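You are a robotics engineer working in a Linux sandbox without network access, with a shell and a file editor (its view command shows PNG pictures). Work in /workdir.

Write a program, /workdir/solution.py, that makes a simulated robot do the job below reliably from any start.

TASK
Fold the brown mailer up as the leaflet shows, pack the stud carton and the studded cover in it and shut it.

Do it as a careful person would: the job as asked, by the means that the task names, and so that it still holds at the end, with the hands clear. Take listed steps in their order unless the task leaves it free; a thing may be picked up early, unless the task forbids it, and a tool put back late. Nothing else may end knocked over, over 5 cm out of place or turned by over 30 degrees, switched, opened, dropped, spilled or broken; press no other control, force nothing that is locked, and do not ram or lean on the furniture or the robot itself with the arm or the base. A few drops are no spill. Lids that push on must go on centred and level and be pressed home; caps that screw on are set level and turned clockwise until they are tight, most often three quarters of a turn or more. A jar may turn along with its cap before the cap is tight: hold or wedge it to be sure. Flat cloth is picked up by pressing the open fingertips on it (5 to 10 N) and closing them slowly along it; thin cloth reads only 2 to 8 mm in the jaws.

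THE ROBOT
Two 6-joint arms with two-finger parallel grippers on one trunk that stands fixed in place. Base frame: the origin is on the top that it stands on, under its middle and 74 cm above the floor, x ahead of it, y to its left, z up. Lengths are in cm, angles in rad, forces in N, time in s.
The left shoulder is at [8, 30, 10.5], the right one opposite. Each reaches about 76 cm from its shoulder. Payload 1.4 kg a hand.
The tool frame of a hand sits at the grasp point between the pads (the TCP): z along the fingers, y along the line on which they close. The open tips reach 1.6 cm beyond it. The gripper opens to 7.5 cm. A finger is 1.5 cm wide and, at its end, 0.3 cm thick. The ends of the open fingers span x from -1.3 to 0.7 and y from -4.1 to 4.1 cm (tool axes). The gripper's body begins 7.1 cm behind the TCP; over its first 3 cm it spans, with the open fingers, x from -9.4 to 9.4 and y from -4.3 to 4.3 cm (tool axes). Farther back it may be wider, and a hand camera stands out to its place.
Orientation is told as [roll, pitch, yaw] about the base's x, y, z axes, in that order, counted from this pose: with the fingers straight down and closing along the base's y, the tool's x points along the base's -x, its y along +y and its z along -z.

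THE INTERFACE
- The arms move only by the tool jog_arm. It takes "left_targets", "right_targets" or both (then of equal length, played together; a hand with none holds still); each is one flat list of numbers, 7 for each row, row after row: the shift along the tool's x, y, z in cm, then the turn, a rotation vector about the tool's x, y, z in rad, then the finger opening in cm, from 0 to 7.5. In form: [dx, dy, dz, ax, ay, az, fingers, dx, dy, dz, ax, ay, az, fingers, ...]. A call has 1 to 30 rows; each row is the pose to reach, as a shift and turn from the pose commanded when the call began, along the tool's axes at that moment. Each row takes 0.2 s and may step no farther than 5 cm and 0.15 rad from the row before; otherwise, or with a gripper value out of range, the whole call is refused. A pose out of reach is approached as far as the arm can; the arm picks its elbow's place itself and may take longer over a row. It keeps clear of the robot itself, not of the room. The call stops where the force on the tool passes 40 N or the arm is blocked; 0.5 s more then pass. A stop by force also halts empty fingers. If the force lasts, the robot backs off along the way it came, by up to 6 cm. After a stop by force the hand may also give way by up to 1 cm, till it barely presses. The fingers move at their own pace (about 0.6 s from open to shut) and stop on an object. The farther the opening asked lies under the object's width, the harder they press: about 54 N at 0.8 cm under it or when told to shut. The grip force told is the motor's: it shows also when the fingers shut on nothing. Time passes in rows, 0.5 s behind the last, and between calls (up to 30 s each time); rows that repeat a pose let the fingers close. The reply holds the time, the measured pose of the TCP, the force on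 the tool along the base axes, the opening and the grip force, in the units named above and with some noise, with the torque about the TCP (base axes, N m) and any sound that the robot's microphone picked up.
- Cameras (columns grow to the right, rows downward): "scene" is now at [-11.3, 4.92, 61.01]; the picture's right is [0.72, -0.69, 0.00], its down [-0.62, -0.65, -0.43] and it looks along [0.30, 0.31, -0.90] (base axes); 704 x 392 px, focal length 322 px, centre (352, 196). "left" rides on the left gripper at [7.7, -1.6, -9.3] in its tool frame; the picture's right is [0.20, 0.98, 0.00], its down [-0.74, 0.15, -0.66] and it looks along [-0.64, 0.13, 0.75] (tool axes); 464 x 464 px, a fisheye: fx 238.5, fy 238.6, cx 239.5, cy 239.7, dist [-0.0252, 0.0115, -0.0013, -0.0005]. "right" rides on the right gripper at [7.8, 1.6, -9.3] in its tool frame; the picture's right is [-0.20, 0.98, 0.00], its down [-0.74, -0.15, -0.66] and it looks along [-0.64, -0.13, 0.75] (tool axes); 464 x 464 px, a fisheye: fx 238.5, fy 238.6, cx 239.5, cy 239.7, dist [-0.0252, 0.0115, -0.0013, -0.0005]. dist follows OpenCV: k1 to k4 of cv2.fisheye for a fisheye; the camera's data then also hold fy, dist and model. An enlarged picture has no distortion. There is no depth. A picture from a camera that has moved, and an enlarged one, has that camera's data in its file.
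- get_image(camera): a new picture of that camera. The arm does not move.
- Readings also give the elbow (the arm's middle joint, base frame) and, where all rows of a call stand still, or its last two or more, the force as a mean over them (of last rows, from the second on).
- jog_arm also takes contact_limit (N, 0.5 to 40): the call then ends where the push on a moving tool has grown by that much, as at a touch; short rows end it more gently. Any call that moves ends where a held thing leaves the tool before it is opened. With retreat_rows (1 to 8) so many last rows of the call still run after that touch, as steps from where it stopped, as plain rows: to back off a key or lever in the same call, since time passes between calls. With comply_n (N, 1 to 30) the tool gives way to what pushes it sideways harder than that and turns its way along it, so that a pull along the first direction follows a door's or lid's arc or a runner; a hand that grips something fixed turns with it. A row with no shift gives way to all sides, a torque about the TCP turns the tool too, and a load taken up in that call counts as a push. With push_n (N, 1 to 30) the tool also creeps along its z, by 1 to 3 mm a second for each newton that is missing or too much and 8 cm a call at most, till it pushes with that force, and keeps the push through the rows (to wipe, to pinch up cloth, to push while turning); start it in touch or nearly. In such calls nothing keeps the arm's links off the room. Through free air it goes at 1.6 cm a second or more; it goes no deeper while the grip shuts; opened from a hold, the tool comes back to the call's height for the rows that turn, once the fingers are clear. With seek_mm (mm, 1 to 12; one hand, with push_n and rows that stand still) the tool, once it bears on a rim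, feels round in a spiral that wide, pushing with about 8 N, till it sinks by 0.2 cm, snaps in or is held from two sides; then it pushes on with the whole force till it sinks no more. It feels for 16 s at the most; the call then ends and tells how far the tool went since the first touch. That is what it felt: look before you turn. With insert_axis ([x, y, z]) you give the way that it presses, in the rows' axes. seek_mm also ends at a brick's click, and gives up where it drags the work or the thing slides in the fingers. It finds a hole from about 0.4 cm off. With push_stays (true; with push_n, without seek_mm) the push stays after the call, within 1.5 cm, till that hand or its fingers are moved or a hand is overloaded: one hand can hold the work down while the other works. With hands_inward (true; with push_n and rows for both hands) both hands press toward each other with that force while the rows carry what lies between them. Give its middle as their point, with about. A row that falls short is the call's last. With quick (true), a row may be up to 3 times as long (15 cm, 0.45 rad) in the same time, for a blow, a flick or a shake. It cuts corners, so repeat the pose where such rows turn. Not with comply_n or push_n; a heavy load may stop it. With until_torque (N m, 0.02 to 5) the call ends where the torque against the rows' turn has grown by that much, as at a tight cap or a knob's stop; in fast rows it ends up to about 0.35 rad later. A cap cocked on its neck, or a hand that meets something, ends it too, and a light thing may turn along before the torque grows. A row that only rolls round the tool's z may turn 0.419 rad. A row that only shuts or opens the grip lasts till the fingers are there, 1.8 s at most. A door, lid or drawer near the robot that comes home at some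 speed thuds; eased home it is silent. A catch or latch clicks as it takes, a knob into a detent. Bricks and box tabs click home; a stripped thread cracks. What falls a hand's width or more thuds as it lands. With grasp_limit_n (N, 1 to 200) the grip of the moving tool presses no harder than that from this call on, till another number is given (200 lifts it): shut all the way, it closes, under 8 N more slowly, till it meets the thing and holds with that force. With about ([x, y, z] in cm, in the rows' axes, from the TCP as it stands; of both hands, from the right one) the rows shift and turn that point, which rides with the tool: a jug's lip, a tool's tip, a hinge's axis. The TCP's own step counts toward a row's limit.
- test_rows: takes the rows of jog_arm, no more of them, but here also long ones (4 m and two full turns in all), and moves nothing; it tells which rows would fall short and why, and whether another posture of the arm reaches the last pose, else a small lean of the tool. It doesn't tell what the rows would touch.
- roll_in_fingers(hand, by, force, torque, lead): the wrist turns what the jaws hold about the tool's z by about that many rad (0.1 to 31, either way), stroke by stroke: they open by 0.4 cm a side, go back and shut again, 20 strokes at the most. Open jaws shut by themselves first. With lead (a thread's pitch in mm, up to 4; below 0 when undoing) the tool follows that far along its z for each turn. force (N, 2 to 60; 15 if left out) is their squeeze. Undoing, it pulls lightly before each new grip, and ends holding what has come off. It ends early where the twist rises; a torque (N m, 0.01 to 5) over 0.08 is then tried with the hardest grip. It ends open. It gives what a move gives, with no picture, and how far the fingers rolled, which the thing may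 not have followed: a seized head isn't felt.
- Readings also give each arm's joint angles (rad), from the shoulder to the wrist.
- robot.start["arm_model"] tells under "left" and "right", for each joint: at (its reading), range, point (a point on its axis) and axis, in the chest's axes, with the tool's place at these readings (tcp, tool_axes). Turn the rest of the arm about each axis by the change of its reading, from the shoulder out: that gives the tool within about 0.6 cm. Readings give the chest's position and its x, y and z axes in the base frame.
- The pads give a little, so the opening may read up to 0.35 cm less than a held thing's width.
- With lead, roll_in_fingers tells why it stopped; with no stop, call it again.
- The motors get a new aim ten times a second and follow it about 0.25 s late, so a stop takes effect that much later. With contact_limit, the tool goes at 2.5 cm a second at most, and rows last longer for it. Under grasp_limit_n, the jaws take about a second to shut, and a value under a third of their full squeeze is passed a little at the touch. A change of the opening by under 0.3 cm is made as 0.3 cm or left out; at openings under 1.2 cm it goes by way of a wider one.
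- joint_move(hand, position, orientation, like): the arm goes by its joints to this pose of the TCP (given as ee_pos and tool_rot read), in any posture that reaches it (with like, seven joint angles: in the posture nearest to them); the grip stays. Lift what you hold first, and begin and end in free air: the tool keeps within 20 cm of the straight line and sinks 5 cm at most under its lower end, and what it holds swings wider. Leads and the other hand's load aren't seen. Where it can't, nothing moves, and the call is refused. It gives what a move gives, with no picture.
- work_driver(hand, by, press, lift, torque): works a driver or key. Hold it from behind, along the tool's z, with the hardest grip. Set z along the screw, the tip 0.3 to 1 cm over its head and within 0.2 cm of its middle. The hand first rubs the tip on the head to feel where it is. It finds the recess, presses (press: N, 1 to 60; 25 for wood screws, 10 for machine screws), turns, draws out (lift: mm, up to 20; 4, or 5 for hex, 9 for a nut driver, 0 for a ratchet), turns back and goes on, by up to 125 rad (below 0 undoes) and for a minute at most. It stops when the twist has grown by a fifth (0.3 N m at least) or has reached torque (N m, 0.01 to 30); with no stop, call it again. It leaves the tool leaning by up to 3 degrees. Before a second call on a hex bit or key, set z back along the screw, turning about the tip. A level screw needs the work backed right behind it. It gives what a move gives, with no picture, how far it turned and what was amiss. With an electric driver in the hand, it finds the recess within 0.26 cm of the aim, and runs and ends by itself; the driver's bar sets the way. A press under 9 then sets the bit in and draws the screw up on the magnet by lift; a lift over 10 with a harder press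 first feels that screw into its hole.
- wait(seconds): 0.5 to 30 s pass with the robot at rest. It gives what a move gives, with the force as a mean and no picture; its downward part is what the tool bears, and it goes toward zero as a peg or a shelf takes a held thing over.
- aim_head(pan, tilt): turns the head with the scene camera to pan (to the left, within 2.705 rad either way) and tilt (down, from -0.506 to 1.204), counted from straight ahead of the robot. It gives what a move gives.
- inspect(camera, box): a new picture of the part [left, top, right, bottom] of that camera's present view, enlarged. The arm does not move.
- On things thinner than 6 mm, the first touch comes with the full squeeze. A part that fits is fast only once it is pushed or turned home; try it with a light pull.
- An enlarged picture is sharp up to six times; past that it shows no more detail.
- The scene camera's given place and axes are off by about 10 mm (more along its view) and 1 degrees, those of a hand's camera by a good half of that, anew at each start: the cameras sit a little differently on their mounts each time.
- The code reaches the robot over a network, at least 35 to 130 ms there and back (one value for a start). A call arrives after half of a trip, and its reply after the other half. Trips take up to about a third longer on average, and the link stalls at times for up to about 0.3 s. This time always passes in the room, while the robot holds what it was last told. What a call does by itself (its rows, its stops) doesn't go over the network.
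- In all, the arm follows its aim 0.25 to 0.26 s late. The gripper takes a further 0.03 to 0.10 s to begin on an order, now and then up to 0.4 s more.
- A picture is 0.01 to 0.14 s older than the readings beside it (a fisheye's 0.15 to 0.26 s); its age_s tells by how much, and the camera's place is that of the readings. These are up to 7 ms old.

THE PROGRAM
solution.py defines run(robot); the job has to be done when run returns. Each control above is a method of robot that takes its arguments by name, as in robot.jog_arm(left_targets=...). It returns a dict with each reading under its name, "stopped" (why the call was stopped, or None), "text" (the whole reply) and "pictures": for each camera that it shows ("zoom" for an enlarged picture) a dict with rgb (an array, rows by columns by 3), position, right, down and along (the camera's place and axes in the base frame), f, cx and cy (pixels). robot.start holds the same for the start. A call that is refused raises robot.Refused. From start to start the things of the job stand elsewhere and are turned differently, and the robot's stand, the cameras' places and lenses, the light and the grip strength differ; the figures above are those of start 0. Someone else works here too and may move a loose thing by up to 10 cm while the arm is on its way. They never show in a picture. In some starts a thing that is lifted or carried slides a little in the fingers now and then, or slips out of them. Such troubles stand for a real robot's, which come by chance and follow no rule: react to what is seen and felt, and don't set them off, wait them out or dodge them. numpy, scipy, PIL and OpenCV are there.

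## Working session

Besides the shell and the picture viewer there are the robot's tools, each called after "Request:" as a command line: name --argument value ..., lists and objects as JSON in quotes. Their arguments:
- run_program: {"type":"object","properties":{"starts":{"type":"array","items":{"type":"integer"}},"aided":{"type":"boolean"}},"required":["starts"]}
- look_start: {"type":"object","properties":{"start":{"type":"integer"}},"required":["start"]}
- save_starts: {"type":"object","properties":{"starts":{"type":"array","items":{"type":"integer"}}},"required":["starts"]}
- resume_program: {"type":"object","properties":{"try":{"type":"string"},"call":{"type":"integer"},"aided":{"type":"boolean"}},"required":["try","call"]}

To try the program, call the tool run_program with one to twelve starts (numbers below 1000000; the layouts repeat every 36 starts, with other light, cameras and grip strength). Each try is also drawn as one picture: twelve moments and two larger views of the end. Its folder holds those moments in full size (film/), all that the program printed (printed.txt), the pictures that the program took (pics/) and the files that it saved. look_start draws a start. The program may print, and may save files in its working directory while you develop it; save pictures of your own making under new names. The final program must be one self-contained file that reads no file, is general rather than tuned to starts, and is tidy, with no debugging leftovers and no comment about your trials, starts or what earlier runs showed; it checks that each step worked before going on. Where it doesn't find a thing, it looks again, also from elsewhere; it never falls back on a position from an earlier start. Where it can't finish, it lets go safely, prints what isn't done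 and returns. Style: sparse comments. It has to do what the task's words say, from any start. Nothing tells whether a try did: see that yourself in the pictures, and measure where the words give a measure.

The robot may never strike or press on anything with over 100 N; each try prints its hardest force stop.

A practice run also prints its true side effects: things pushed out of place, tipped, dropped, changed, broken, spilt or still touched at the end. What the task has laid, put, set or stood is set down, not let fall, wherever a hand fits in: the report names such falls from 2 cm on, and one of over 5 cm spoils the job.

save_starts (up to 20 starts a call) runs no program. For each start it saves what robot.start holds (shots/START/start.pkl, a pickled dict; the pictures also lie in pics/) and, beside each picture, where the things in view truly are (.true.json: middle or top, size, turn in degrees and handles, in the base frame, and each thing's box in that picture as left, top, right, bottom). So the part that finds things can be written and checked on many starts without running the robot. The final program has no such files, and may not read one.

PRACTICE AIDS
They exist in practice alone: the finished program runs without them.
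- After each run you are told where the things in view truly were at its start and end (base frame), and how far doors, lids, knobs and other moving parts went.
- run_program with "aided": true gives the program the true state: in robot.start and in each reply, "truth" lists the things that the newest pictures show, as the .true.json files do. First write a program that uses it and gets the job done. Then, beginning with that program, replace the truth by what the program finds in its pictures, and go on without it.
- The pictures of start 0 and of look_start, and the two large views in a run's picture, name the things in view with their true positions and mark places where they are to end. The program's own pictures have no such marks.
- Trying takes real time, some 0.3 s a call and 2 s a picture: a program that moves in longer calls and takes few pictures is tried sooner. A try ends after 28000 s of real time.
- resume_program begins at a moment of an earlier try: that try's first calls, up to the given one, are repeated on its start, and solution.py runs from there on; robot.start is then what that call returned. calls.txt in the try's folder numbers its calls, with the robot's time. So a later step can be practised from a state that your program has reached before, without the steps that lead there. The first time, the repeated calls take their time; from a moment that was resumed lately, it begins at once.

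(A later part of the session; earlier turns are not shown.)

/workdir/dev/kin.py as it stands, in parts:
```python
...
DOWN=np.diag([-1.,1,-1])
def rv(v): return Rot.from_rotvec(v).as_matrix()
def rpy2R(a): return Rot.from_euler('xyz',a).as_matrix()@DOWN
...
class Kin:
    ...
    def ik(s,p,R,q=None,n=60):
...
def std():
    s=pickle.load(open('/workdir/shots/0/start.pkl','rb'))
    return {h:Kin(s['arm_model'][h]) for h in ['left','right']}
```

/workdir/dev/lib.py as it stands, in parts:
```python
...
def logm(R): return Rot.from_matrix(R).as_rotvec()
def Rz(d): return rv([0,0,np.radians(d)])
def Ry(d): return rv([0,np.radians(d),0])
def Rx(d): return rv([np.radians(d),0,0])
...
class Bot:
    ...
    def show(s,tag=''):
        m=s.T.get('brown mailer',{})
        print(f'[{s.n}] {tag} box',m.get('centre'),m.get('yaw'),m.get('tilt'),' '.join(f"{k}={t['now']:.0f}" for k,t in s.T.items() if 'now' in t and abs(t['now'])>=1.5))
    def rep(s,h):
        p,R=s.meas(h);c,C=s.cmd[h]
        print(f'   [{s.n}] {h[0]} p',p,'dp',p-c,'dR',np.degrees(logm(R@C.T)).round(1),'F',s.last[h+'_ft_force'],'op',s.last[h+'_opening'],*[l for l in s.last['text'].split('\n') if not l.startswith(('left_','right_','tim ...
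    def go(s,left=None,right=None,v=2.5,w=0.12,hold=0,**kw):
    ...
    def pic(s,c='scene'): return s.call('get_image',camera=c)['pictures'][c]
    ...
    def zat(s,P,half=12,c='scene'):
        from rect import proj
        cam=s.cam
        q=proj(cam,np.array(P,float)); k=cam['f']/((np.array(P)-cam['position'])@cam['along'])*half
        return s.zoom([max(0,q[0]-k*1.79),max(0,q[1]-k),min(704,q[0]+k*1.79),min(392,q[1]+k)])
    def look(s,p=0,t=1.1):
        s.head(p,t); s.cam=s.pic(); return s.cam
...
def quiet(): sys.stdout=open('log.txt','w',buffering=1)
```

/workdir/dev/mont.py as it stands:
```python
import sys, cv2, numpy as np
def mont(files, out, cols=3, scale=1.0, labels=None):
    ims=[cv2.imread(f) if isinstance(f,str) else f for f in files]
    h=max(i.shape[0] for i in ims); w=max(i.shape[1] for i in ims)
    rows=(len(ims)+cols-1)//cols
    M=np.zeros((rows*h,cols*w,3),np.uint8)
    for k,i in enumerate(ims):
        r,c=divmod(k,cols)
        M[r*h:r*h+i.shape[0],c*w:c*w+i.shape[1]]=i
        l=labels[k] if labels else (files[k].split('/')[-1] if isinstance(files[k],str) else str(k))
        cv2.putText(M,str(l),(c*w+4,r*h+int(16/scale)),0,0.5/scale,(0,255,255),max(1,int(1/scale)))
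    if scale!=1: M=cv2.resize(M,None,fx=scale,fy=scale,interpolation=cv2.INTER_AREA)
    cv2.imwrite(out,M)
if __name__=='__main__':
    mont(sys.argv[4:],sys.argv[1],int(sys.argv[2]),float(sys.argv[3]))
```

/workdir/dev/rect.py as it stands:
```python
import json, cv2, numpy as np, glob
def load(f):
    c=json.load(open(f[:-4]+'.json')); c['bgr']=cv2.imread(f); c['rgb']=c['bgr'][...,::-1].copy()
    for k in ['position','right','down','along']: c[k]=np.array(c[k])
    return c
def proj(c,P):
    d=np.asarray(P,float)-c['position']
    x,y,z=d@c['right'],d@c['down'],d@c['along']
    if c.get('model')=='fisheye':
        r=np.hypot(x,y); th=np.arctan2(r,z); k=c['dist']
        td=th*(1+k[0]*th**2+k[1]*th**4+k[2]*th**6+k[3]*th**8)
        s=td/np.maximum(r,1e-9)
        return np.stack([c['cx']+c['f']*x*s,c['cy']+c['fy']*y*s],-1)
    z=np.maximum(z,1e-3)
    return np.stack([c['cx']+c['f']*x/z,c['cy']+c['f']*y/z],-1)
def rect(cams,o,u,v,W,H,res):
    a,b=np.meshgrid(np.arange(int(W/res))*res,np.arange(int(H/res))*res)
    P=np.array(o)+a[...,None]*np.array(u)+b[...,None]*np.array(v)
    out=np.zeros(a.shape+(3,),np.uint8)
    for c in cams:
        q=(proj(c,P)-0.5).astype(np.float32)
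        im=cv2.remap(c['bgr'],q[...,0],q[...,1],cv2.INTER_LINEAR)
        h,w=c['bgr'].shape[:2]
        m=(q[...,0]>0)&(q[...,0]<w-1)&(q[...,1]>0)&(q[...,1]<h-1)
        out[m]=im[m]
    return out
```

View /workdir/viz/a.png

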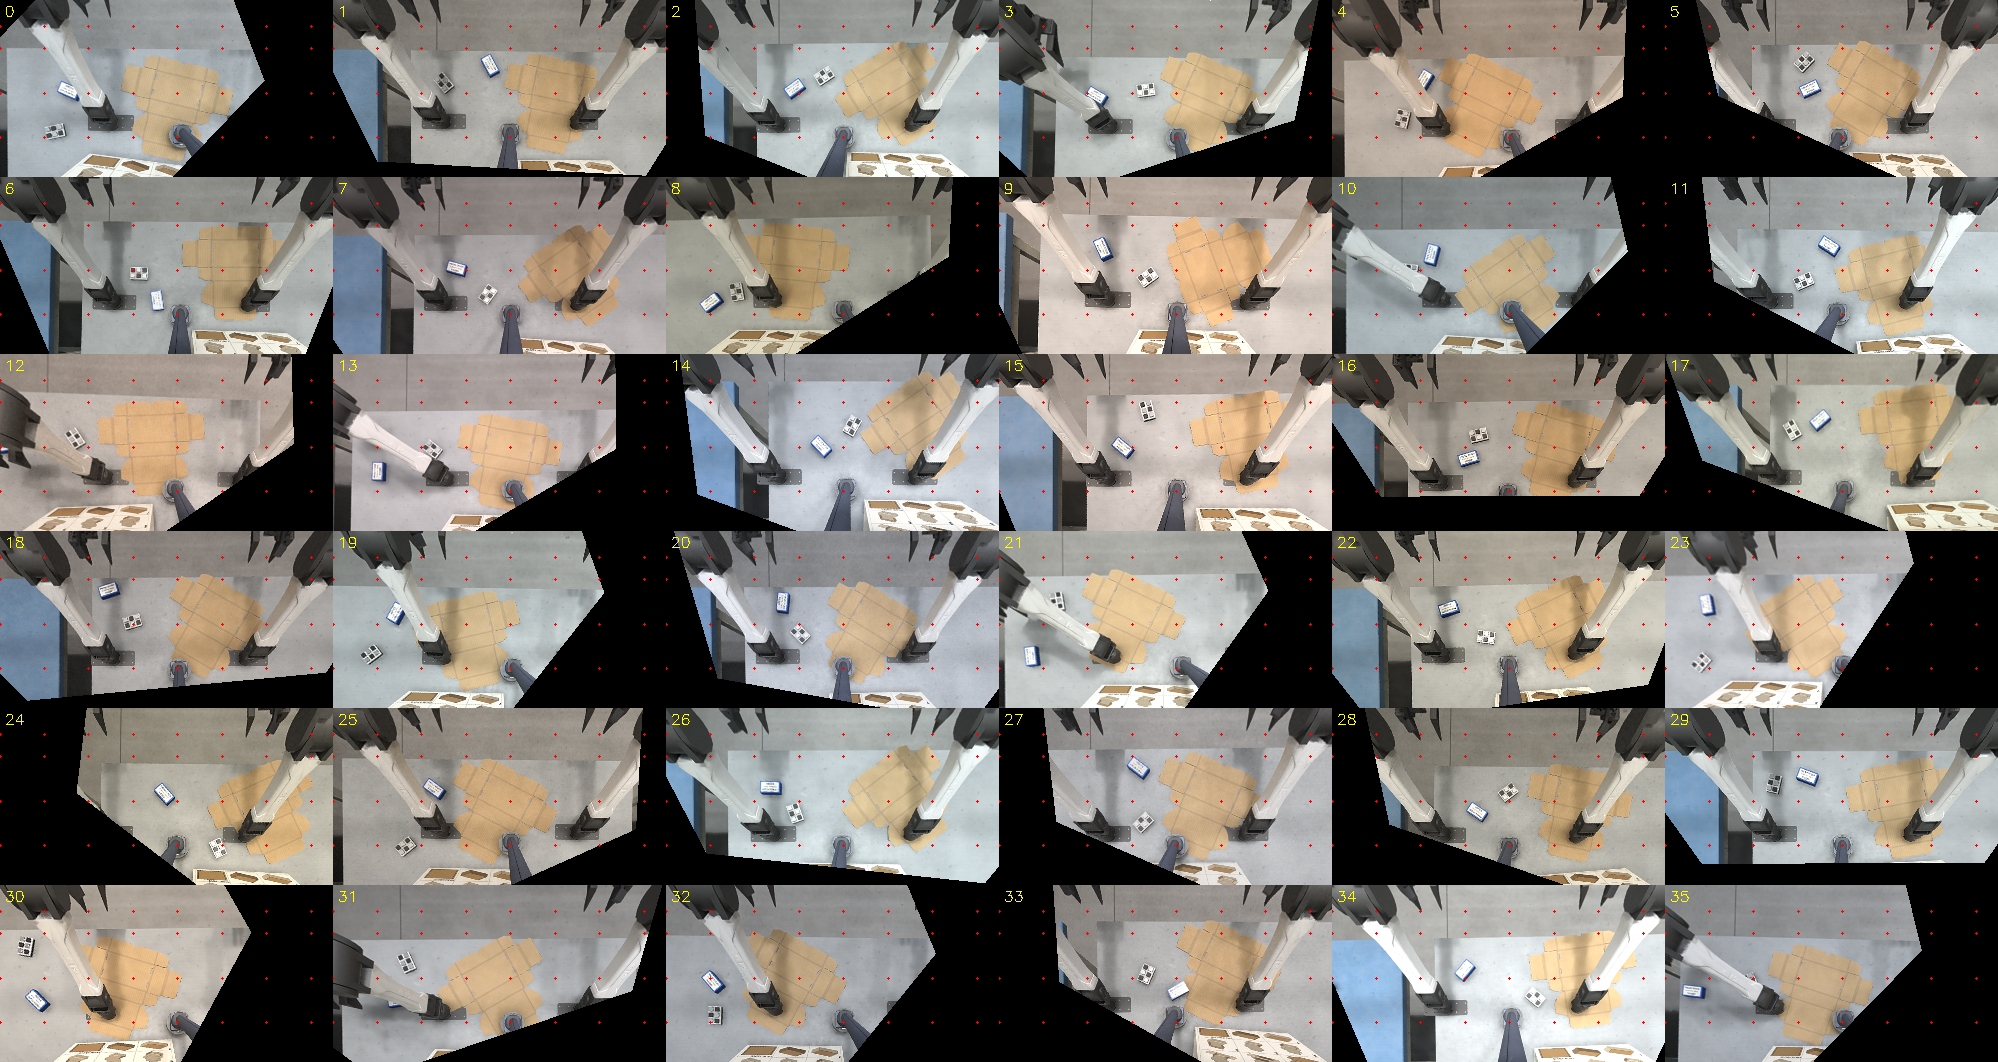

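```bash
cd /workdir; cat > solution.py <<'E'
import sys; sys.path.insert(0,'/workdir/dev')
from lib import *
def run(robot):
    quiet()
    b=Bot(robot)
    b.go(left=([34,38,13],Rz(0)@DOWN),right=([34,-38,13],DOWN),v=4)
    b.look(0,1.1)
    D=[('scene',b.cam,None,None),('scene',b.zat([20,0,0],22),None,None)]
    rng=np.random.default_rng(1)
    for h,sg in (('left',1),('right',-1)):
        n=0
        while n<16:
            p=np.array([rng.uniform(14,34),sg*rng.uniform(0,24),rng.uniform(6,13)])
            R=Rx(-sg*rng.uniform(0,60))@Ry(rng.uniform(-25,15))@Rz(-sg*rng.uniform(-10,150))@DOWN
            q,e=b.K[h].ik(p,R)
            pts=np.array([[9.4,0,-9],[-9.4,4,-4],[-9.4,-4,-4],[0,4,1.6],[0,-4,1.6]])@R.T+p
            cam=p+R@[7.7,0,-9.3];al=R@[-0.64,0,0.75];hit=cam-al*cam[2]/al[2]
            if e>0.05 or pts[:,2].min()<3 or np.hypot(hit[0]-20,hit[1])>17 or np.abs(q[5])>1.9 or np.hypot(*cam[:2])<12: continue
            n+=1
            p0,R0=b.cmd[h]
            r=b.go(**{h:[((p+p0)/2+[0,0,3],R0@rv(logm(R0.T@R)/2)),(p,R)]},v=4,w=0.14,hold=2);b.rep(h)
            c=b.pic(h)
            D.append((h,c,{k:v for k,v in b.last.items() if k.startswith(h)},b.cmd[h]))
        b.go(**{h:[(p+[0,0,4],R),([34,sg*38,13],DOWN)]},v=4,w=0.14)
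    b.show()
    pickle.dump((D,b.T,robot.start['arm_model']),open('cal.pkl','wb'))
E
```

```text
(no output)
```

Request:
run_program --starts '[0,13,25,49]' --aided true

```text
start 0: the program ran to its end; ended at 112 s after 70 calls; force stops 0; side effects: none; picture: runs/016_start0/film.png
truly, at the start (base frame, cm): brown mailer middle [20.1, 1.5, 0.2], turned 77.0 degrees; stud carton middle [19.0, 47.0, 1.0], turned 67.0 degrees; brown mailer inside top [19.7, 1.6, 0.3], turned 77.0 degrees; studded cover middle [1.9, 53.4, 0.9], turned -77.0 degrees; brown mailer right inner wall middle [24.7, 21.6, 0.2], turned to 0.0 degrees (shut 90.0, open 0.0); brown mailer right front ear middle [31.9, 12.4, 0.2], turned to -0.0 degrees (shut 90.0, open 0.0); brown mailer right wall top middle [24.0, 18.4, 0.2], turned to 0.0 degrees (shut 90.0, open 0.0); brown mailer left front ear middle [26.0, -13.4, 0.2], turned to -0.0 degrees (shut 90.0, open 0.0); brown mailer right outer wall middle [23.2, 15.1, 0.2], turned to 0.0 degrees (shut 90.0, open 0.0); brown mailer left inner wall middle [15.5, -18.6, 0.2], turned to 0.0 degrees (shut 90.0, open 0.0); brown mailer left wall top middle [16.2, -15.3, 0.2], turned to 0.0 degrees (shut 90.0, open 0.0); brown mailer right back ear middle [14.2, 16.5, 0.2], turned to 0.0 degrees (shut 90.0, open 0.0); brown mailer left outer wall middle [17.0, -12.0, 0.2], turned to 0.0 degrees (shut 90.0, open 0.0); brown mailer front wall middle [29.0, -0.5, 0.2], turned to 0.0 degrees (shut 90.0, open 0.0); brown mailer right lid wing middle [4.9, 17.3, 0.2], turned to 0.0 degrees (shut 90.0, open 0.0); brown mailer left back ear middle [8.3, -9.3, 0.2], turned to 0.0 degrees (shut 90.0, open 0.0)
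truly, at the end (base frame, cm): brown mailer middle [20.1, 1.5, 0.2], turned 77.0 degrees; brown mailer inside top [19.7, 1.6, 0.3], turned 77.0 degrees; studded cover middle [1.9, 53.4, 0.9], turned -77.0 degrees; brown mailer right inner wall middle [24.7, 21.6, 0.2], turned to 0.0 degrees (shut 90.0, open 0.0); brown mailer right wall top middle [24.0, 18.4, 0.2], turned to 0.0 degrees (shut 90.0, open 0.0); brown mailer right outer wall middle [23.2, 15.1, 0.2], turned to 0.0 degrees (shut 90.0, open 0.0); brown mailer right front ear middle [31.9, 12.4, 0.2], turned to -0.0 degrees (shut 90.0, open 0.0); brown mailer left front ear middle [26.0, -13.4, 0.2], turned to -0.0 degrees (shut 90.0, open 0.0); brown mailer left inner wall middle [15.5, -18.6, 0.2], turned to 0.0 degrees (shut 90.0, open 0.0); brown mailer left wall top middle [16.2, -15.3, 0.2], turned to 0.0 degrees (shut 90.0, open 0.0); brown mailer right back ear middle [14.2, 16.5, 0.2], turned to 0.0 degrees (shut 90.0, open 0.0); brown mailer left outer wall middle [17.0, -12.0, 0.2], turned to 0.0 degrees (shut 90.0, open 0.0); brown mailer right lid wing middle [4.9, 17.3, 0.2], turned to 0.0 degrees (shut 90.0, open 0.0); brown mailer front wall middle [29.0, -0.5, 0.2], turned to 0.0 degrees (shut 90.0, open 0.0); brown mailer left back ear middle [8.3, -9.3, 0.2], turned to 0.0 degrees (shut 90.0, open 0.0); brown mailer back wall middle [11.1, 3.6, 0.2], turned to -0.0 degrees (shut 90.0, open 0.0)
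truly, parts that move: brown mailer right inner wall turns from 90 (shut) to 0 (open) degrees: 0 at the start, 0 to 0 on the way, 0 at the end; brown mailer right front ear turns from 90 (shut) to 0 (open) degrees: -0 at the start, -0 to -0 on the way, -0 at the end; brown mailer right wall top turns from 90 (shut) to 0 (open) degrees: 0 at the start, 0 to 0 on the way, 0 at the end; brown mailer left front ear turns from 90 (shut) to 0 (open) degrees: -0 at the start, -0 to -0 on the way, -0 at the end; brown mailer right outer wall turns from 90 (shut) to 0 (open) degrees: 0 at the start, 0 to 0 on the way, 0 at the end; brown mailer left inner wall turns from 90 (shut) to 0 (open) degrees: 0 at the start, 0 to 0 on the way, 0 at the end; brown mailer left wall top turns from 90 (shut) to 0 (open) degrees: 0 at the start, 0 to 0 on the way, 0 at the end; brown mailer right back ear turns from 90 (shut) to 0 (open) degrees: 0 at the start, 0 to 0 on the way, 0 at the end

start 13: the program ran to its end; ended at 107 s after 70 calls; force stops 0; side effects: none; picture: runs/016_start13/film.png
truly, at the start (base frame, cm): brown mailer middle [21.8, 1.4, 0.2], turned 79.0 degrees; stud carton middle [9.1, 60.9, 1.0], turned -2.0 degrees; brown mailer inside top [21.4, 1.5, 0.3], turned 79.0 degrees; studded cover middle [19.3, 36.6, 0.9], turned -129.0 degrees; brown mailer left front ear middle [28.2, -13.3, 0.2], turned to -0.0 degrees (shut 90.0, open 0.0); brown mailer left inner wall middle [17.9, -18.8, 0.2], turned to 0.0 degrees (shut 90.0, open 0.0); brown mailer left wall top middle [18.6, -15.6, 0.2], turned to 0.0 degrees (shut 90.0, open 0.0); brown mailer left outer wall middle [19.2, -12.2, 0.2], turned to 0.0 degrees (shut 90.0, open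 0.0); brown mailer front wall middle [30.8, -0.3, 0.2], turned to 0.0 degrees (shut 90.0, open 0.0); brown mailer left back ear middle [10.4, -9.9, 0.2], turned to 0.0 degrees (shut 90.0, open 0.0); brown mailer right inner wall middle [25.6, 21.7, 0.2], turned to 0.0 degrees (shut 90.0, open 0.0); brown mailer back wall middle [12.7, 3.1, 0.2], turned to -0.0 degrees (shut 90.0, open 0.0); brown mailer right front ear middle [33.2, 12.7, 0.2], turned to -0.0 degrees (shut 90.0, open 0.0); brown mailer right wall top middle [25.0, 18.4, 0.2], turned to 0.0 degrees (shut 90.0, open 0.0)
truly, at the end (base frame, cm): brown mailer middle [21.8, 1.4, 0.2], turned 79.0 degrees; stud carton middle [9.1, 60.9, 1.0], turned -2.0 degrees; brown mailer inside top [21.4, 1.5, 0.3], turned 79.0 degrees; studded cover middle [19.3, 36.6, 0.9], turned -129.0 degrees; brown mailer right inner wall middle [25.6, 21.7, 0.2], turned to 0.0 degrees (shut 90.0, open 0.0); brown mailer right wall top middle [25.0, 18.4, 0.2], turned to 0.0 degrees (shut 90.0, open 0.0); brown mailer right outer wall middle [24.4, 15.1, 0.2], turned to 0.0 degrees (shut 90.0, open 0.0); brown mailer right front ear middle [33.2, 12.7, 0.2], turned to -0.0 degrees (shut 90.0, open 0.0); brown mailer left inner wall middle [17.9, -18.8, 0.2], turned to 0.0 degrees (shut 90.0, open 0.0); brown mailer left front ear middle [28.2, -13.3, 0.2], turned to -0.0 degrees (shut 90.0, open 0.0); brown mailer left wall top middle [18.6, -15.6, 0.2], turned to 0.0 degrees (shut 90.0, open 0.0); brown mailer right back ear middle [15.3, 16.1, 0.2], turned to 0.0 degrees (shut 90.0, open 0.0); brown mailer left outer wall middle [19.2, -12.2, 0.2], turned to 0.0 degrees (shut 90.0, open 0.0); brown mailer right lid wing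 middle [6.0, 16.6, 0.2], turned to 0.0 degrees (shut 90.0, open 0.0); brown mailer left back ear middle [10.4, -9.9, 0.2], turned to 0.0 degrees (shut 90.0, open 0.0); brown mailer front wall middle [30.8, -0.3, 0.2], turned to 0.0 degrees (shut 90.0, open 0.0)
truly, parts that move: brown mailer left front ear turns from 90 (shut) to 0 (open) degrees: -0 at the start, -0 to -0 on the way, -0 at the end; brown mailer left inner wall turns from 90 (shut) to 0 (open) degrees: 0 at the start, 0 to 0 on the way, 0 at the end; brown mailer left wall top turns from 90 (shut) to 0 (open) degrees: 0 at the start, 0 to 0 on the way, 0 at the end; brown mailer left outer wall turns from 90 (shut) to 0 (open) degrees: 0 at the start, 0 to 0 on the way, 0 at the end; brown mailer front wall turns from 90 (shut) to 0 (open) degrees: 0 at the start, 0 to 0 on the way, 0 at the end; brown mailer left back ear turns from 90 (shut) to 0 (open) degrees: 0 at the start, 0 to 0 on the way, 0 at the end; brown mailer right inner wall turns from 90 (shut) to 0 (open) degrees: 0 at the start, 0 to 0 on the way, 0 at the end; brown mailer back wall turns from 90 (shut) to 0 (open) degrees: -0 at the start, -0 to -0 on the way, -0 at the end

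start 25: the program ran to its end; ended at 109 s after 70 calls; force stops 0; side effects: none; picture: runs/016_start25/film.png
truly, at the start (base frame, cm): brown mailer middle [21.1, 2.3, 0.2], turned 63.0 degrees; stud carton middle [23.9, 33.3, 1.0], turned -125.0 degrees; brown mailer inside top [20.7, 2.5, 0.3], turned 63.0 degrees; studded cover middle [-1.2, 46.1, 0.9], turned 129.0 degrees; brown mailer right inner wall middle [30.5, 20.6, 0.2], turned to 0.0 degrees (shut 90.0, open 0.0); brown mailer right wall top middle [29.0, 17.7, 0.2], turned to 0.0 degrees (shut 90.0, open 0.0); brown mailer right outer wall middle [27.4, 14.6, 0.2], turned to 0.0 degrees (shut 90.0, open 0.0); brown mailer right front ear middle [35.2, 9.9, 0.2], turned to -0.0 degrees (shut 90.0, open 0.0); brown mailer left front ear middle [23.1, -13.6, 0.2], turned to -0.0 degrees (shut 90.0, open 0.0); brown mailer right back ear middle [19.0, 18.2, 0.2], turned to 0.0 degrees (shut 90.0, open 0.0); brown mailer front wall middle [29.2, -1.9, 0.2], turned to 0.0 degrees (shut 90.0, open 0.0); brown mailer right lid wing middle [10.2, 21.3, 0.2], turned to 0.0 degrees (shut 90.0, open 0.0); brown mailer left inner wall middle [11.7, -16.1, 0.2], turned to 0.0 degrees (shut 90.0, open 0.0); brown mailer left wall top middle [13.2, -13.1, 0.2], turned to 0.0 degrees (shut 90.0, open 0.0); brown mailer left outer wall middle [14.7, -10.1, 0.2], turned to 0.0 degrees (shut 90.0, open 0.0); brown mailer back wall middle [12.9, 6.5, 0.2], turned to -0.0 degrees (shut 90.0, open 0.0)
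truly, at the end (base frame, cm): brown mailer middle [21.1, 2.3, 0.2], turned 63.0 degrees; stud carton middle [23.9, 33.3, 1.0], turned -125.0 degrees; brown mailer inside top [20.7, 2.5, 0.3], turned 63.0 degrees; studded cover middle [-1.2, 46.1, 0.9], turned 129.0 degrees; brown mailer right inner wall middle [30.5, 20.6, 0.2], turned to 0.0 degrees (shut 90.0, open 0.0); brown mailer right wall top middle [29.0, 17.7, 0.2], turned to 0.0 degrees (shut 90.0, open 0.0); brown mailer right outer wall middle [27.4, 14.6, 0.2], turned to 0.0 degrees (shut 90.0, open 0.0); brown mailer right back ear middle [19.0, 18.2, 0.2], turned to 0.0 degrees (shut 90.0, open 0.0); brown mailer left front ear middle [23.1, -13.6, 0.2], turned to -0.0 degrees (shut 90.0, open 0.0); brown mailer right front ear middle [35.2, 9.9, 0.2], turned to -0.0 degrees (shut 90.0, open 0.0); brown mailer right lid wing middle [10.2, 21.3, 0.2], turned to 0.0 degrees (shut 90.0, open 0.0); brown mailer left inner wall middle [11.7, -16.1, 0.2], turned to 0.0 degrees (shut 90.0, open 0.0); brown mailer left wall top middle [13.2, -13.1, 0.2], turned to 0.0 degrees (shut 90.0, open 0.0); brown mailer left outer wall middle [14.7, -10.1, 0.2], turned to 0.0 degrees (shut 90.0, open 0.0); brown mailer front wall middle [29.2, -1.9, 0.2], turned to 0.0 degrees (shut 90.0, open 0.0); brown mailer back wall middle [12.9, 6.5, 0.2], turned to -0.0 degrees (shut 90.0, open 0.0)
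truly, parts that move: brown mailer right inner wall turns from 90 (shut) to 0 (open) degrees: 0 at the start, 0 to 0 on the way, 0 at the end; brown mailer right wall top turns from 90 (shut) to 0 (open) degrees: 0 at the start, 0 to 0 on the way, 0 at the end; brown mailer right outer wall turns from 90 (shut) to 0 (open) degrees: 0 at the start, 0 to 0 on the way, 0 at the end; brown mailer right front ear turns from 90 (shut) to 0 (open) degrees: -0 at the start, -0 to -0 on the way, -0 at the end; brown mailer left front ear turns from 90 (shut) to 0 (open) degrees: -0 at the start, -0 to -0 on the way, -0 at the end; brown mailer right back ear turns from 90 (shut) to 0 (open) degrees: 0 at the start, 0 to 0 on the way, 0 at the end; brown mailer front wall turns from 90 (shut) to 0 (open) degrees: 0 at the start, 0 to 0 on the way, 0 at the end; brown mailer right lid wing turns from 90 (shut) to 0 (open) degrees: 0 at the start, 0 to 0 on the way, 0 at the end

start 49: the program ran to its end; ended at 112 s after 70 calls; force stops 0; side effects: none; picture: runs/016_start49/film.png
truly, at the start (base frame, cm): brown mailer middle [21.8, 1.4, 0.2], turned 79.0 degrees; stud carton middle [9.1, 60.9, 1.0], turned -2.0 degrees; brown mailer inside top [21.4, 1.5, 0.3], turned 79.0 degrees; studded cover middle [19.3, 36.6, 0.9], turned -129.0 degrees; brown mailer left front ear middle [28.2, -13.3, 0.2], turned to -0.0 degrees (shut 90.0, open 0.0); brown mailer left inner wall middle [17.9, -18.8, 0.2], turned to 0.0 degrees (shut 90.0, open 0.0); brown mailer left wall top middle [18.6, -15.6, 0.2], turned to 0.0 degrees (shut 90.0, open 0.0); brown mailer left outer wall middle [19.2, -12.2, 0.2], turned to 0.0 degrees (shut 90.0, open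 0.0); brown mailer front wall middle [30.8, -0.3, 0.2], turned to 0.0 degrees (shut 90.0, open 0.0); brown mailer left back ear middle [10.4, -9.9, 0.2], turned to 0.0 degrees (shut 90.0, open 0.0); brown mailer right inner wall middle [25.6, 21.7, 0.2], turned to 0.0 degrees (shut 90.0, open 0.0); brown mailer back wall middle [12.7, 3.1, 0.2], turned to -0.0 degrees (shut 90.0, open 0.0); brown mailer right front ear middle [33.2, 12.7, 0.2], turned to -0.0 degrees (shut 90.0, open 0.0); brown mailer right wall top middle [25.0, 18.4, 0.2], turned to 0.0 degrees (shut 90.0, open 0.0)
truly, at the end (base frame, cm): brown mailer middle [21.8, 1.4, 0.2], turned 79.0 degrees; stud carton middle [9.1, 60.9, 1.0], turned -2.0 degrees; brown mailer inside top [21.4, 1.5, 0.3], turned 79.0 degrees; studded cover middle [19.3, 36.6, 0.9], turned -129.0 degrees; brown mailer right inner wall middle [25.6, 21.7, 0.2], turned to 0.0 degrees (shut 90.0, open 0.0); brown mailer right wall top middle [25.0, 18.4, 0.2], turned to 0.0 degrees (shut 90.0, open 0.0); brown mailer right outer wall middle [24.4, 15.1, 0.2], turned to 0.0 degrees (shut 90.0, open 0.0); brown mailer left inner wall middle [17.9, -18.8, 0.2], turned to 0.0 degrees (shut 90.0, open 0.0); brown mailer right front ear middle [33.2, 12.7, 0.2], turned to -0.0 degrees (shut 90.0, open 0.0); brown mailer left front ear middle [28.2, -13.3, 0.2], turned to -0.0 degrees (shut 90.0, open 0.0); brown mailer left wall top middle [18.6, -15.6, 0.2], turned to 0.0 degrees (shut 90.0, open 0.0); brown mailer right back ear middle [15.3, 16.1, 0.2], turned to 0.0 degrees (shut 90.0, open 0.0); brown mailer left outer wall middle [19.2, -12.2, 0.2], turned to 0.0 degrees (shut 90.0, open 0.0); brown mailer right lid wing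 middle [6.0, 16.6, 0.2], turned to 0.0 degrees (shut 90.0, open 0.0); brown mailer left back ear middle [10.4, -9.9, 0.2], turned to 0.0 degrees (shut 90.0, open 0.0); brown mailer front wall middle [30.8, -0.3, 0.2], turned to 0.0 degrees (shut 90.0, open 0.0)
truly, parts that move: brown mailer left front ear turns from 90 (shut) to 0 (open) degrees: -0 at the start, -0 to -0 on the way, -0 at the end; brown mailer left inner wall turns from 90 (shut) to 0 (open) degrees: 0 at the start, 0 to 0 on the way, 0 at the end; brown mailer left wall top turns from 90 (shut) to 0 (open) degrees: 0 at the start, 0 to 0 on the way, 0 at the end; brown mailer left outer wall turns from 90 (shut) to 0 (open) degrees: 0 at the start, 0 to 0 on the way, 0 at the end; brown mailer front wall turns from 90 (shut) to 0 (open) degrees: 0 at the start, 0 to 0 on the way, 0 at the end; brown mailer left back ear turns from 90 (shut) to 0 (open) degrees: 0 at the start, 0 to 0 on the way, 0 at the end; brown mailer right inner wall turns from 90 (shut) to 0 (open) degrees: 0 at the start, 0 to 0 on the way, 0 at the end; brown mailer back wall turns from 90 (shut) to 0 (open) degrees: -0 at the start, -0 to -0 on the way, -0 at the end
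```

```bash
cd /workdir; ls runs | tail -4; d=$(ls -d runs/* | sort -V | tail -1); cat $d/log.txt | head -8;  python3 dev/mont.py viz/a.png 6 0.6 $(ls $d/pics/*left.png | sed -n 2,7p) $(ls $d/pics/*right.png | sed -n 2,7p)
```

```text
016_start0
016_start13
016_start25
016_start49
   [5] l p [30.53 10.2  10.03] dp [-0.02  0.38  0.18] dR [ 0.3 -0.3  0.6] F [0.9, 1.2, -0.3] op 7.49
   [7] l p [18.15  6.35 11.28] dp [0.08 0.05 0.03] dR [0.5 0.6 0.6] F [2.1, -2.4, 2.1] op 7.49
   [9] l p [14.75 12.62  9.57] dp [-0.04 -0.07  0.35] dR [-0.3 -0.5 -0.5] F [0.8, 0.3, 1.1] op 7.49
   [11] l p [31.59 10.41 10.17] dp [-0.3   0.26  0.04] dR [0.1 0.1 0.1] F [-4.0, 1.5, -0.9] op 7.49
   [13] l p [27.92  4.36  9.31] dp [0.09 0.07 0.54] dR [-0.6  0.1 -0.2] F [0.3, 0.1, 1.2] op 7.49
   [15] l p [33.92  5.81  7.59] dp [-0.   -0.03 -0.21] dR [ 0.8 -0.1  0.1] F [1.7, -2.5, 0.8] op 7.49
   [17] l p [16.34  4.86  7.91] dp [ 0.15 -0.02 -0.08] dR [0.5 0.3 0. ] F [2.8, -1.5, 0.3] op 7.49
   [19] l p [26.52 16.65  9.67] dp [0.01 0.   0.02] dR [ 0.3 -0.   0.3] F [-0.1, -3.2, 2.1] op 7.49
```

View /workdir/viz/a.png

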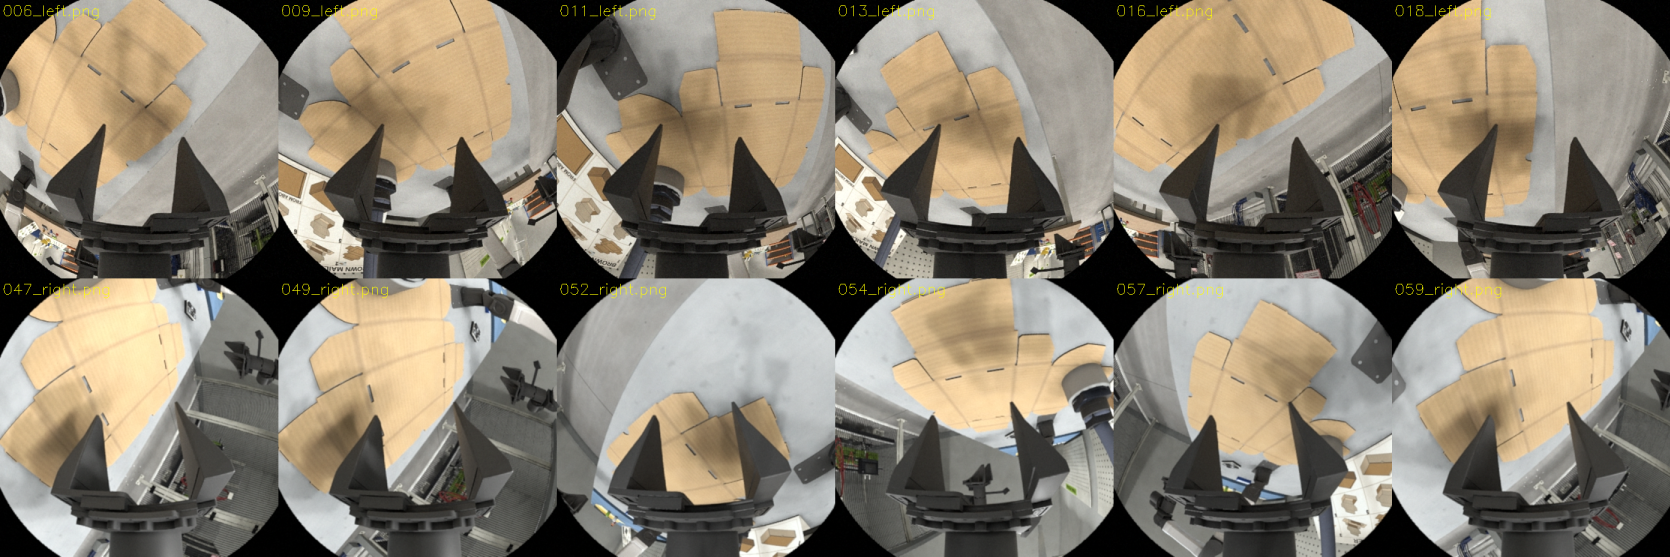

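```bash
cd /workdir; cat > dev/vis.py <<'E'
import numpy as np, cv2
from scipy.optimize import least_squares
from lib import *
from rect import proj
HALF=[(-12.28,1.05),(-12.28,10.52),(-12.05,10.52),(-11.8,13.74),(-10.46,16.24),(-6.88,16.24),(-6.48,15.85),None,
 (-6.24,16.3),(-6.24,16.94),(-5.9,16.94),(-5.67,23.5),(-4.5,23.5),None,(-4.3,23.8),(-2.3,23.8),None,(-2.0,23.5),(2.0,23.5),None,(2.3,23.8),(4.3,23.8),None,(4.5,23.5),(5.67,23.5),(5.9,16.94),(6.24,16.94),(6.24,16.3),None,
 (6.48,15.85),(6.88,16.24),(10.46,16.24),(11.8,13.74),(12.0,11.2),None,(12.75,10.67),(13.35,11.8),(14.25,12.7),(15.9,13.85),(17.65,14.85),(21.8,14.85),(23.62,9.7),(24.26,9.7),None,(24.5,9.22),(27.5,9.22),(28.6,8.93),(29.4,8.12),(29.7,7.0),(29.7,0),None,
 (-2.05,10.42),(-4.5,10.42),(-4.5,9.95),(-2.05,9.95),(-2.05,10.42),None,(4.5,10.42),(2.05,10.42),(2.05,9.95),(4.5,9.95),(4.5,10.42)]
def outline(step=0.6):
    P=[];N=[];slot=[]
    for k,(a,b) in enumerate(zip(HALF,HALF[1:])):
        if a is None or b is None: continue
        a=np.array(a);b=np.array(b);L=np.linalg.norm(b-a);n=int(round(L/step))
        d=(b-a)/L;sl=abs(a[1]-10.2)<0.3 and abs(a[0])<5
        for i in range(n):
            p=a+(b-a)*(i+.5)/n;nn=np.array([-d[1],d[0]])
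            for s in(1,-1): P.append([p[0],s*p[1],0.3]);N.append([nn[0],s*nn[1],0]);slot.append(sl)
    return np.array(P),np.array(N),np.array(slot)
OP,ON,OS=outline()
def brown(rgb):
    f=rgb.astype(np.float32)+4
    lr=np.log(f[...,0]/f[...,2]);lum=f.mean(2)
    g=(lum>70)&(lum<245)&(np.abs(lr)<0.25)
    m=np.median(lr[g]) if g.sum()>500 else 0
    return lr-m,lum
def samp(im,q): return cv2.remap(im,(q[...,0]-.5).astype(np.float32),(q[...,1]-.5).astype(np.float32),cv2.INTER_LINEAR,borderValue=0)
def edges(cam,P,N,rad):
    if 'br' not in cam: cam['br'],cam['lum']=brown(cam['rgb'])
    if 'soft' not in cam: cam['soft']=(np.clip(cam['br']/0.4,0,1)*np.clip((cam['lum']-40)/60,0,1)).astype(np.float32)
    q=proj(cam,P);t=proj(cam,P+0.05*np.cross(N,[0,0,1]))-q;t/=np.linalg.norm(t,axis=1)[:,None]+1e-9
    n=np.c_[t[:,1],-t[:,0]];n*=np.sign(((proj(cam,P+0.05*N)-q)*n).sum(1))[:,None]
    s=np.arange(-rad-3,rad+3.01,0.5);Q=q[:,None]+s[None,:,None]*n[:,None]
    v=samp(cam['soft'],Q);l=samp(cam['lum'],Q)
    k=np.array([1,1,1,1,0,-1,-1,-1,-1],np.float32)[None]/4
    g=cv2.filter2D(v,-1,k)[:,6:-6];out=l[:,12:]
    sc=g*(out>65)*(1-0.3*np.abs(s[6:-6])/rad)
    i=sc.argmax(1);r=np.arange(len(i));ok=(sc[r,i]>0.45)&(i>0)&(i<g.shape[1]-1)
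    i=np.clip(i,1,g.shape[1]-2);a,b,c=g[r,i-1],g[r,i],g[r,i+1]
    d=s[6:-6][i]+0.5*np.clip(0.5*(a-c)/np.minimum(a-2*b+c,-1e-6),-1,1)
    return q+d[:,None]*n,n,ok
def moved(cam,x):
    R=rv(x[3:]);c=dict(cam);c['position']=cam['position']+x[:3]
    for k in['right','down','along']: c[k]=R@cam[k]
    return c
def fitcam(cam,pose,rads=(30,20,10,5,3,3)):
    B=Rz(pose[2]);P=OP@B.T+[pose[0],pose[1],0];N=ON@B.T;x=np.zeros(6)
    edges(cam,P,N,3)
    for rad in rads:
        e,n,ok=edges(moved(cam,x),P,N,rad)
        if rad>6: ok&=~OS
        f=lambda x:np.r_[((proj(moved(cam,x),P[ok])-e[ok])*n[ok]).sum(1),x[:3]*rad/5,x[3:]*rad]
        x=least_squares(f,x,loss='cauchy',f_scale=max(0.5,rad/6)).x
    return x,ok.sum(),np.median(np.abs(f(x))),(P,e,ok)
def truepose(T):
    c=np.array(T['brown mailer']['centre']);v=np.array(T['lIW']['pivot'])-T['rIW']['pivot']
    return np.array([c[0],c[1],np.degrees(np.arctan2(v[1],v[0]))+90])
E
cat > dev/cal1.py <<'E'
import sys; sys.path.insert(0,'dev')
from vis import *
from mont import mont
ims=[];out={}
for st in [0,13,25,49]:
    D,T,am=pickle.load(open(f'runs/016_start{st}/cal.pkl','rb'));pose=truepose(T);print(st,pose);out[st]=[]
    for h,c,r,cmd in D:
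        x,n,res,(P,e,ok)=fitcam(c,pose)
        if h!='scene':
            p=np.array(r[h+'_ee_pos']);R=rpy2R(r[h+'_tool_rot']);tip=p+R@[0,0,1.5]
            dt=c['position']+x[:3]+rv(x[3:])@(tip-c['position'])-tip
            out[st].append((h,{k:c[k] for k in ['position','right','down','along']},r,x,n,res))
            if st==0: print(h[0],n,'%.2f'%res,'tip',tip.round(0),'dtip',dt,'rot',np.degrees(x[3:]).round(1),'intool',np.degrees(R.T@x[3:]).round(1))
        else: print(h,n,'%.2f'%res,x[:3],np.degrees(x[3:]))
        im=c['rgb'][...,::-1].copy()
        for q,o in zip(proj(moved(c,x),P),ok): cv2.circle(im,tuple(int(v) for v in q),1,(0,160,0) if o else (0,0,255),-1)
        if st==0 and h!='scene': ims.append(im)
    out[st]=(out[st],am)
pickle.dump(out,open('dev/cal1.pkl','wb'))
mont(ims[::4],'viz/a.png',4,0.8)
E
python3 dev/cal1.py
```

```text
0 [ 20.1    1.5  167.03]
scene 288 0.13 [ 0.88  0.13 -2.15] [0.36 0.33 0.28]
scene 260 0.18 [ 1.09  0.04 -2.14] [0.43 0.49 0.32]
l 165 0.17 tip [30. 10.  9.] dtip [-0.13  0.3   0.47] rot [ 1.5 -0.8  2.1] intool [-1.2  1.1 -2.2]
l 200 0.18 tip [18.  6. 10.] dtip [-0.03  0.93  0.02] rot [ 1.6 -0.7  2.2] intool [ 0.7  2.1 -1.8]
l 203 0.16 tip [15. 12.  8.] dtip [-0.08  0.62  0.24] rot [ 1.6 -1.4  1.8] intool [-0.2  2.2 -1.7]
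l 207 0.16 tip [31. 11.  9.] dtip [-0.17  0.58  0.6 ] rot [ 1.7 -0.9  1.8] intool [ 0.5  1.8 -1.9]
l 119 0.11 tip [28.  4.  8.] dtip [-0.25  0.22  0.14] rot [ 0.7 -0.9  2. ] intool [-1.4  0.5 -1.8]
l 143 0.17 tip [34.  6.  6.] dtip [-0.45  0.54  0.24] rot [ 1.  -0.6  2. ] intool [-0.2  1.7 -1.6]
l 126 0.12 tip [16.  4.  7.] dtip [-0.24  0.55 -0.05] rot [ 1.  -0.7  2. ] intool [-1.4  1.1 -1.4]
l 209 0.17 tip [27. 16.  8.] dtip [-0.27  0.82  0.22] rot [1.3 0.1 2. ] intool [ 0.9  1.5 -1.7]
l 182 0.19 tip [18. 23. 10.] dtip [-0.36  0.27  0.46] rot [1.  0.4 1.7] intool [-0.8  0.7 -1.7]
l 170 0.17 tip [22. 18.  5.] dtip [-0.4   0.5   0.21] rot [0.8 0.4 2. ] intool [-0.9  0.8 -1.9]
l 128 0.13 tip [16.  5.  9.] dtip [-0.08  0.67  0.08] rot [ 1.9 -0.4  2.1] intool [-1.3  1.6 -2. ]
l 149 0.12 tip [15.  4. 10.] dtip [-0.19  0.97 -0.31] rot [ 0.8 -0.5  1.8] intool [ 0.   1.9 -0.9]
l 180 0.14 tip [18. 11.  6.] dtip [-0.11  0.35  0.2 ] rot [0.6 0.6 1.5] intool [-1.1 -0.4 -1.3]
l 141 0.12 tip [15.  3.  6.] dtip [ 0.03  1.06 -0.29] rot [ 1.4 -0.3  2. ] intool [ 0.4  2.  -1.4]
l 169 0.16 tip [17.  8.  6.] dtip [-0.17  0.42  0.03] rot [0.8 0.1 1.6] intool [-1.4 -0.2 -1.1]
l 153 0.15 tip [19.  2. 10.] dtip [0.09 0.3  0.04] rot [1.3 0.4 1.6] intool [-1.2 -0.8 -1.5]
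r 161 0.15 tip [19. -9.  8.] dtip [ 0.46  0.28 -1.77] rot [-2.1 -0.8  1.4] intool [ 1.8  0.4 -1.9]
r 178 0.15 tip [17. -8.  8.] dtip [ 0.53  0.19 -1.75] rot [-2.1 -1.   1.3] intool [ 1.9  0.6 -1.9]
r 102 0.18 tip [ 28. -16.   6.] dtip [ 1.31 -0.31 -0.9 ] rot [-3.7  0.2  2.2] intool [-2.2  1.4 -3.4]
r 195 0.19 tip [ 20. -12.   9.] dtip [ 1.08 -0.48 -1.36] rot [-3.2 -0.6  2.4] intool [-0.3  2.9 -2.8]
r 211 0.20 tip [ 20. -13.  10.] dtip [ 1.52 -0.45 -0.99] rot [-3.7 -0.8  2.3] intool [-1.5  2.7 -3.2]
r 191 0.19 tip [ 18. -11.   8.] dtip [ 0.1  -0.13 -1.59] rot [-2.1 -0.4  2.4] intool [ 2.   1.  -2.3]
r 180 0.16 tip [18. -8.  9.] dtip [ 1.82 -0.21 -1.01] rot [-4.1 -1.9  1.9] intool [-1.9  2.5 -3.8]
r 184 0.17 tip [ 18. -11.   8.] dtip [ 0.4  -0.29 -1.76] rot [-2.8 -0.5  2.3] intool [ 2.1  1.2 -2.7]
r 139 0.23 tip [27. -6. 10.] dtip [ 1.12 -0.92 -1.02] rot [-3.4  0.   2.3] intool [ 0.1  2.9 -2.9]
r 172 0.22 tip [22. -8. 11.] dtip [ 0.06 -0.88 -1.11] rot [-2.4  0.6  3. ] intool [ 2.4  1.  -2.9]
r 206 0.18 tip [16. -4. 12.] dtip [ 0.07 -0.15 -1.55] rot [-1.8 -1.   2.1] intool [ 2.2  0.6 -1.9]
r 169 0.19 tip [20. -9.  9.] dtip [ 1.22 -1.12 -1.03] rot [-3.5 -0.1  2.4] intool [ 1.3  2.6 -3.2]
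r 199 0.16 tip [ 23. -19.   9.] dtip [ 0.08  0.04 -0.89] rot [-0.7  0.1  2.8] intool [ 0.4  1.8 -2.2]
r 184 0.16 tip [16. -9.  6.] dtip [ 0.43 -0.49 -1.62] rot [-2.3 -0.6  2.2] intool [ 2.1  1.2 -2.2]
r 186 0.16 tip [ 28. -17.  10.] dtip [ 0.68  0.02 -1.11] rot [-2.2  0.5  2.8] intool [-2.1  1.3 -2.5]
r 167 0.17 tip [ 32. -10.   7.] dtip [ 1.24 -0.58 -0.82] rot [-3.4  0.5  2.5] intool [-1.7  2.2 -3.2]
13 [ 21.8   1.4 169.2]
scene 281 0.12 [-1.34  0.72  1.03] [ 0.07 -1.3   0.  ]
scene 264 0.19 [-1.12  0.65  1.  ] [ 0.12 -1.15  0.03]
25 [ 21.1    2.3  152.78]
scene 278 0.15 [ 0.07 -0.17  0.06] [-0.03  0.79  0.29]
scene 259 0.18 [ 0.05 -0.4  -0.11] [0.15 0.72 0.35]
49 [ 21.8   1.4 169.2]
scene 274 0.13 [-0.34  0.48  0.84] [-0.02 -1.25 -0.7 ]
scene 259 0.17 [-0.12  0.37  0.77] [ 0.06 -1.12 -0.67]
```

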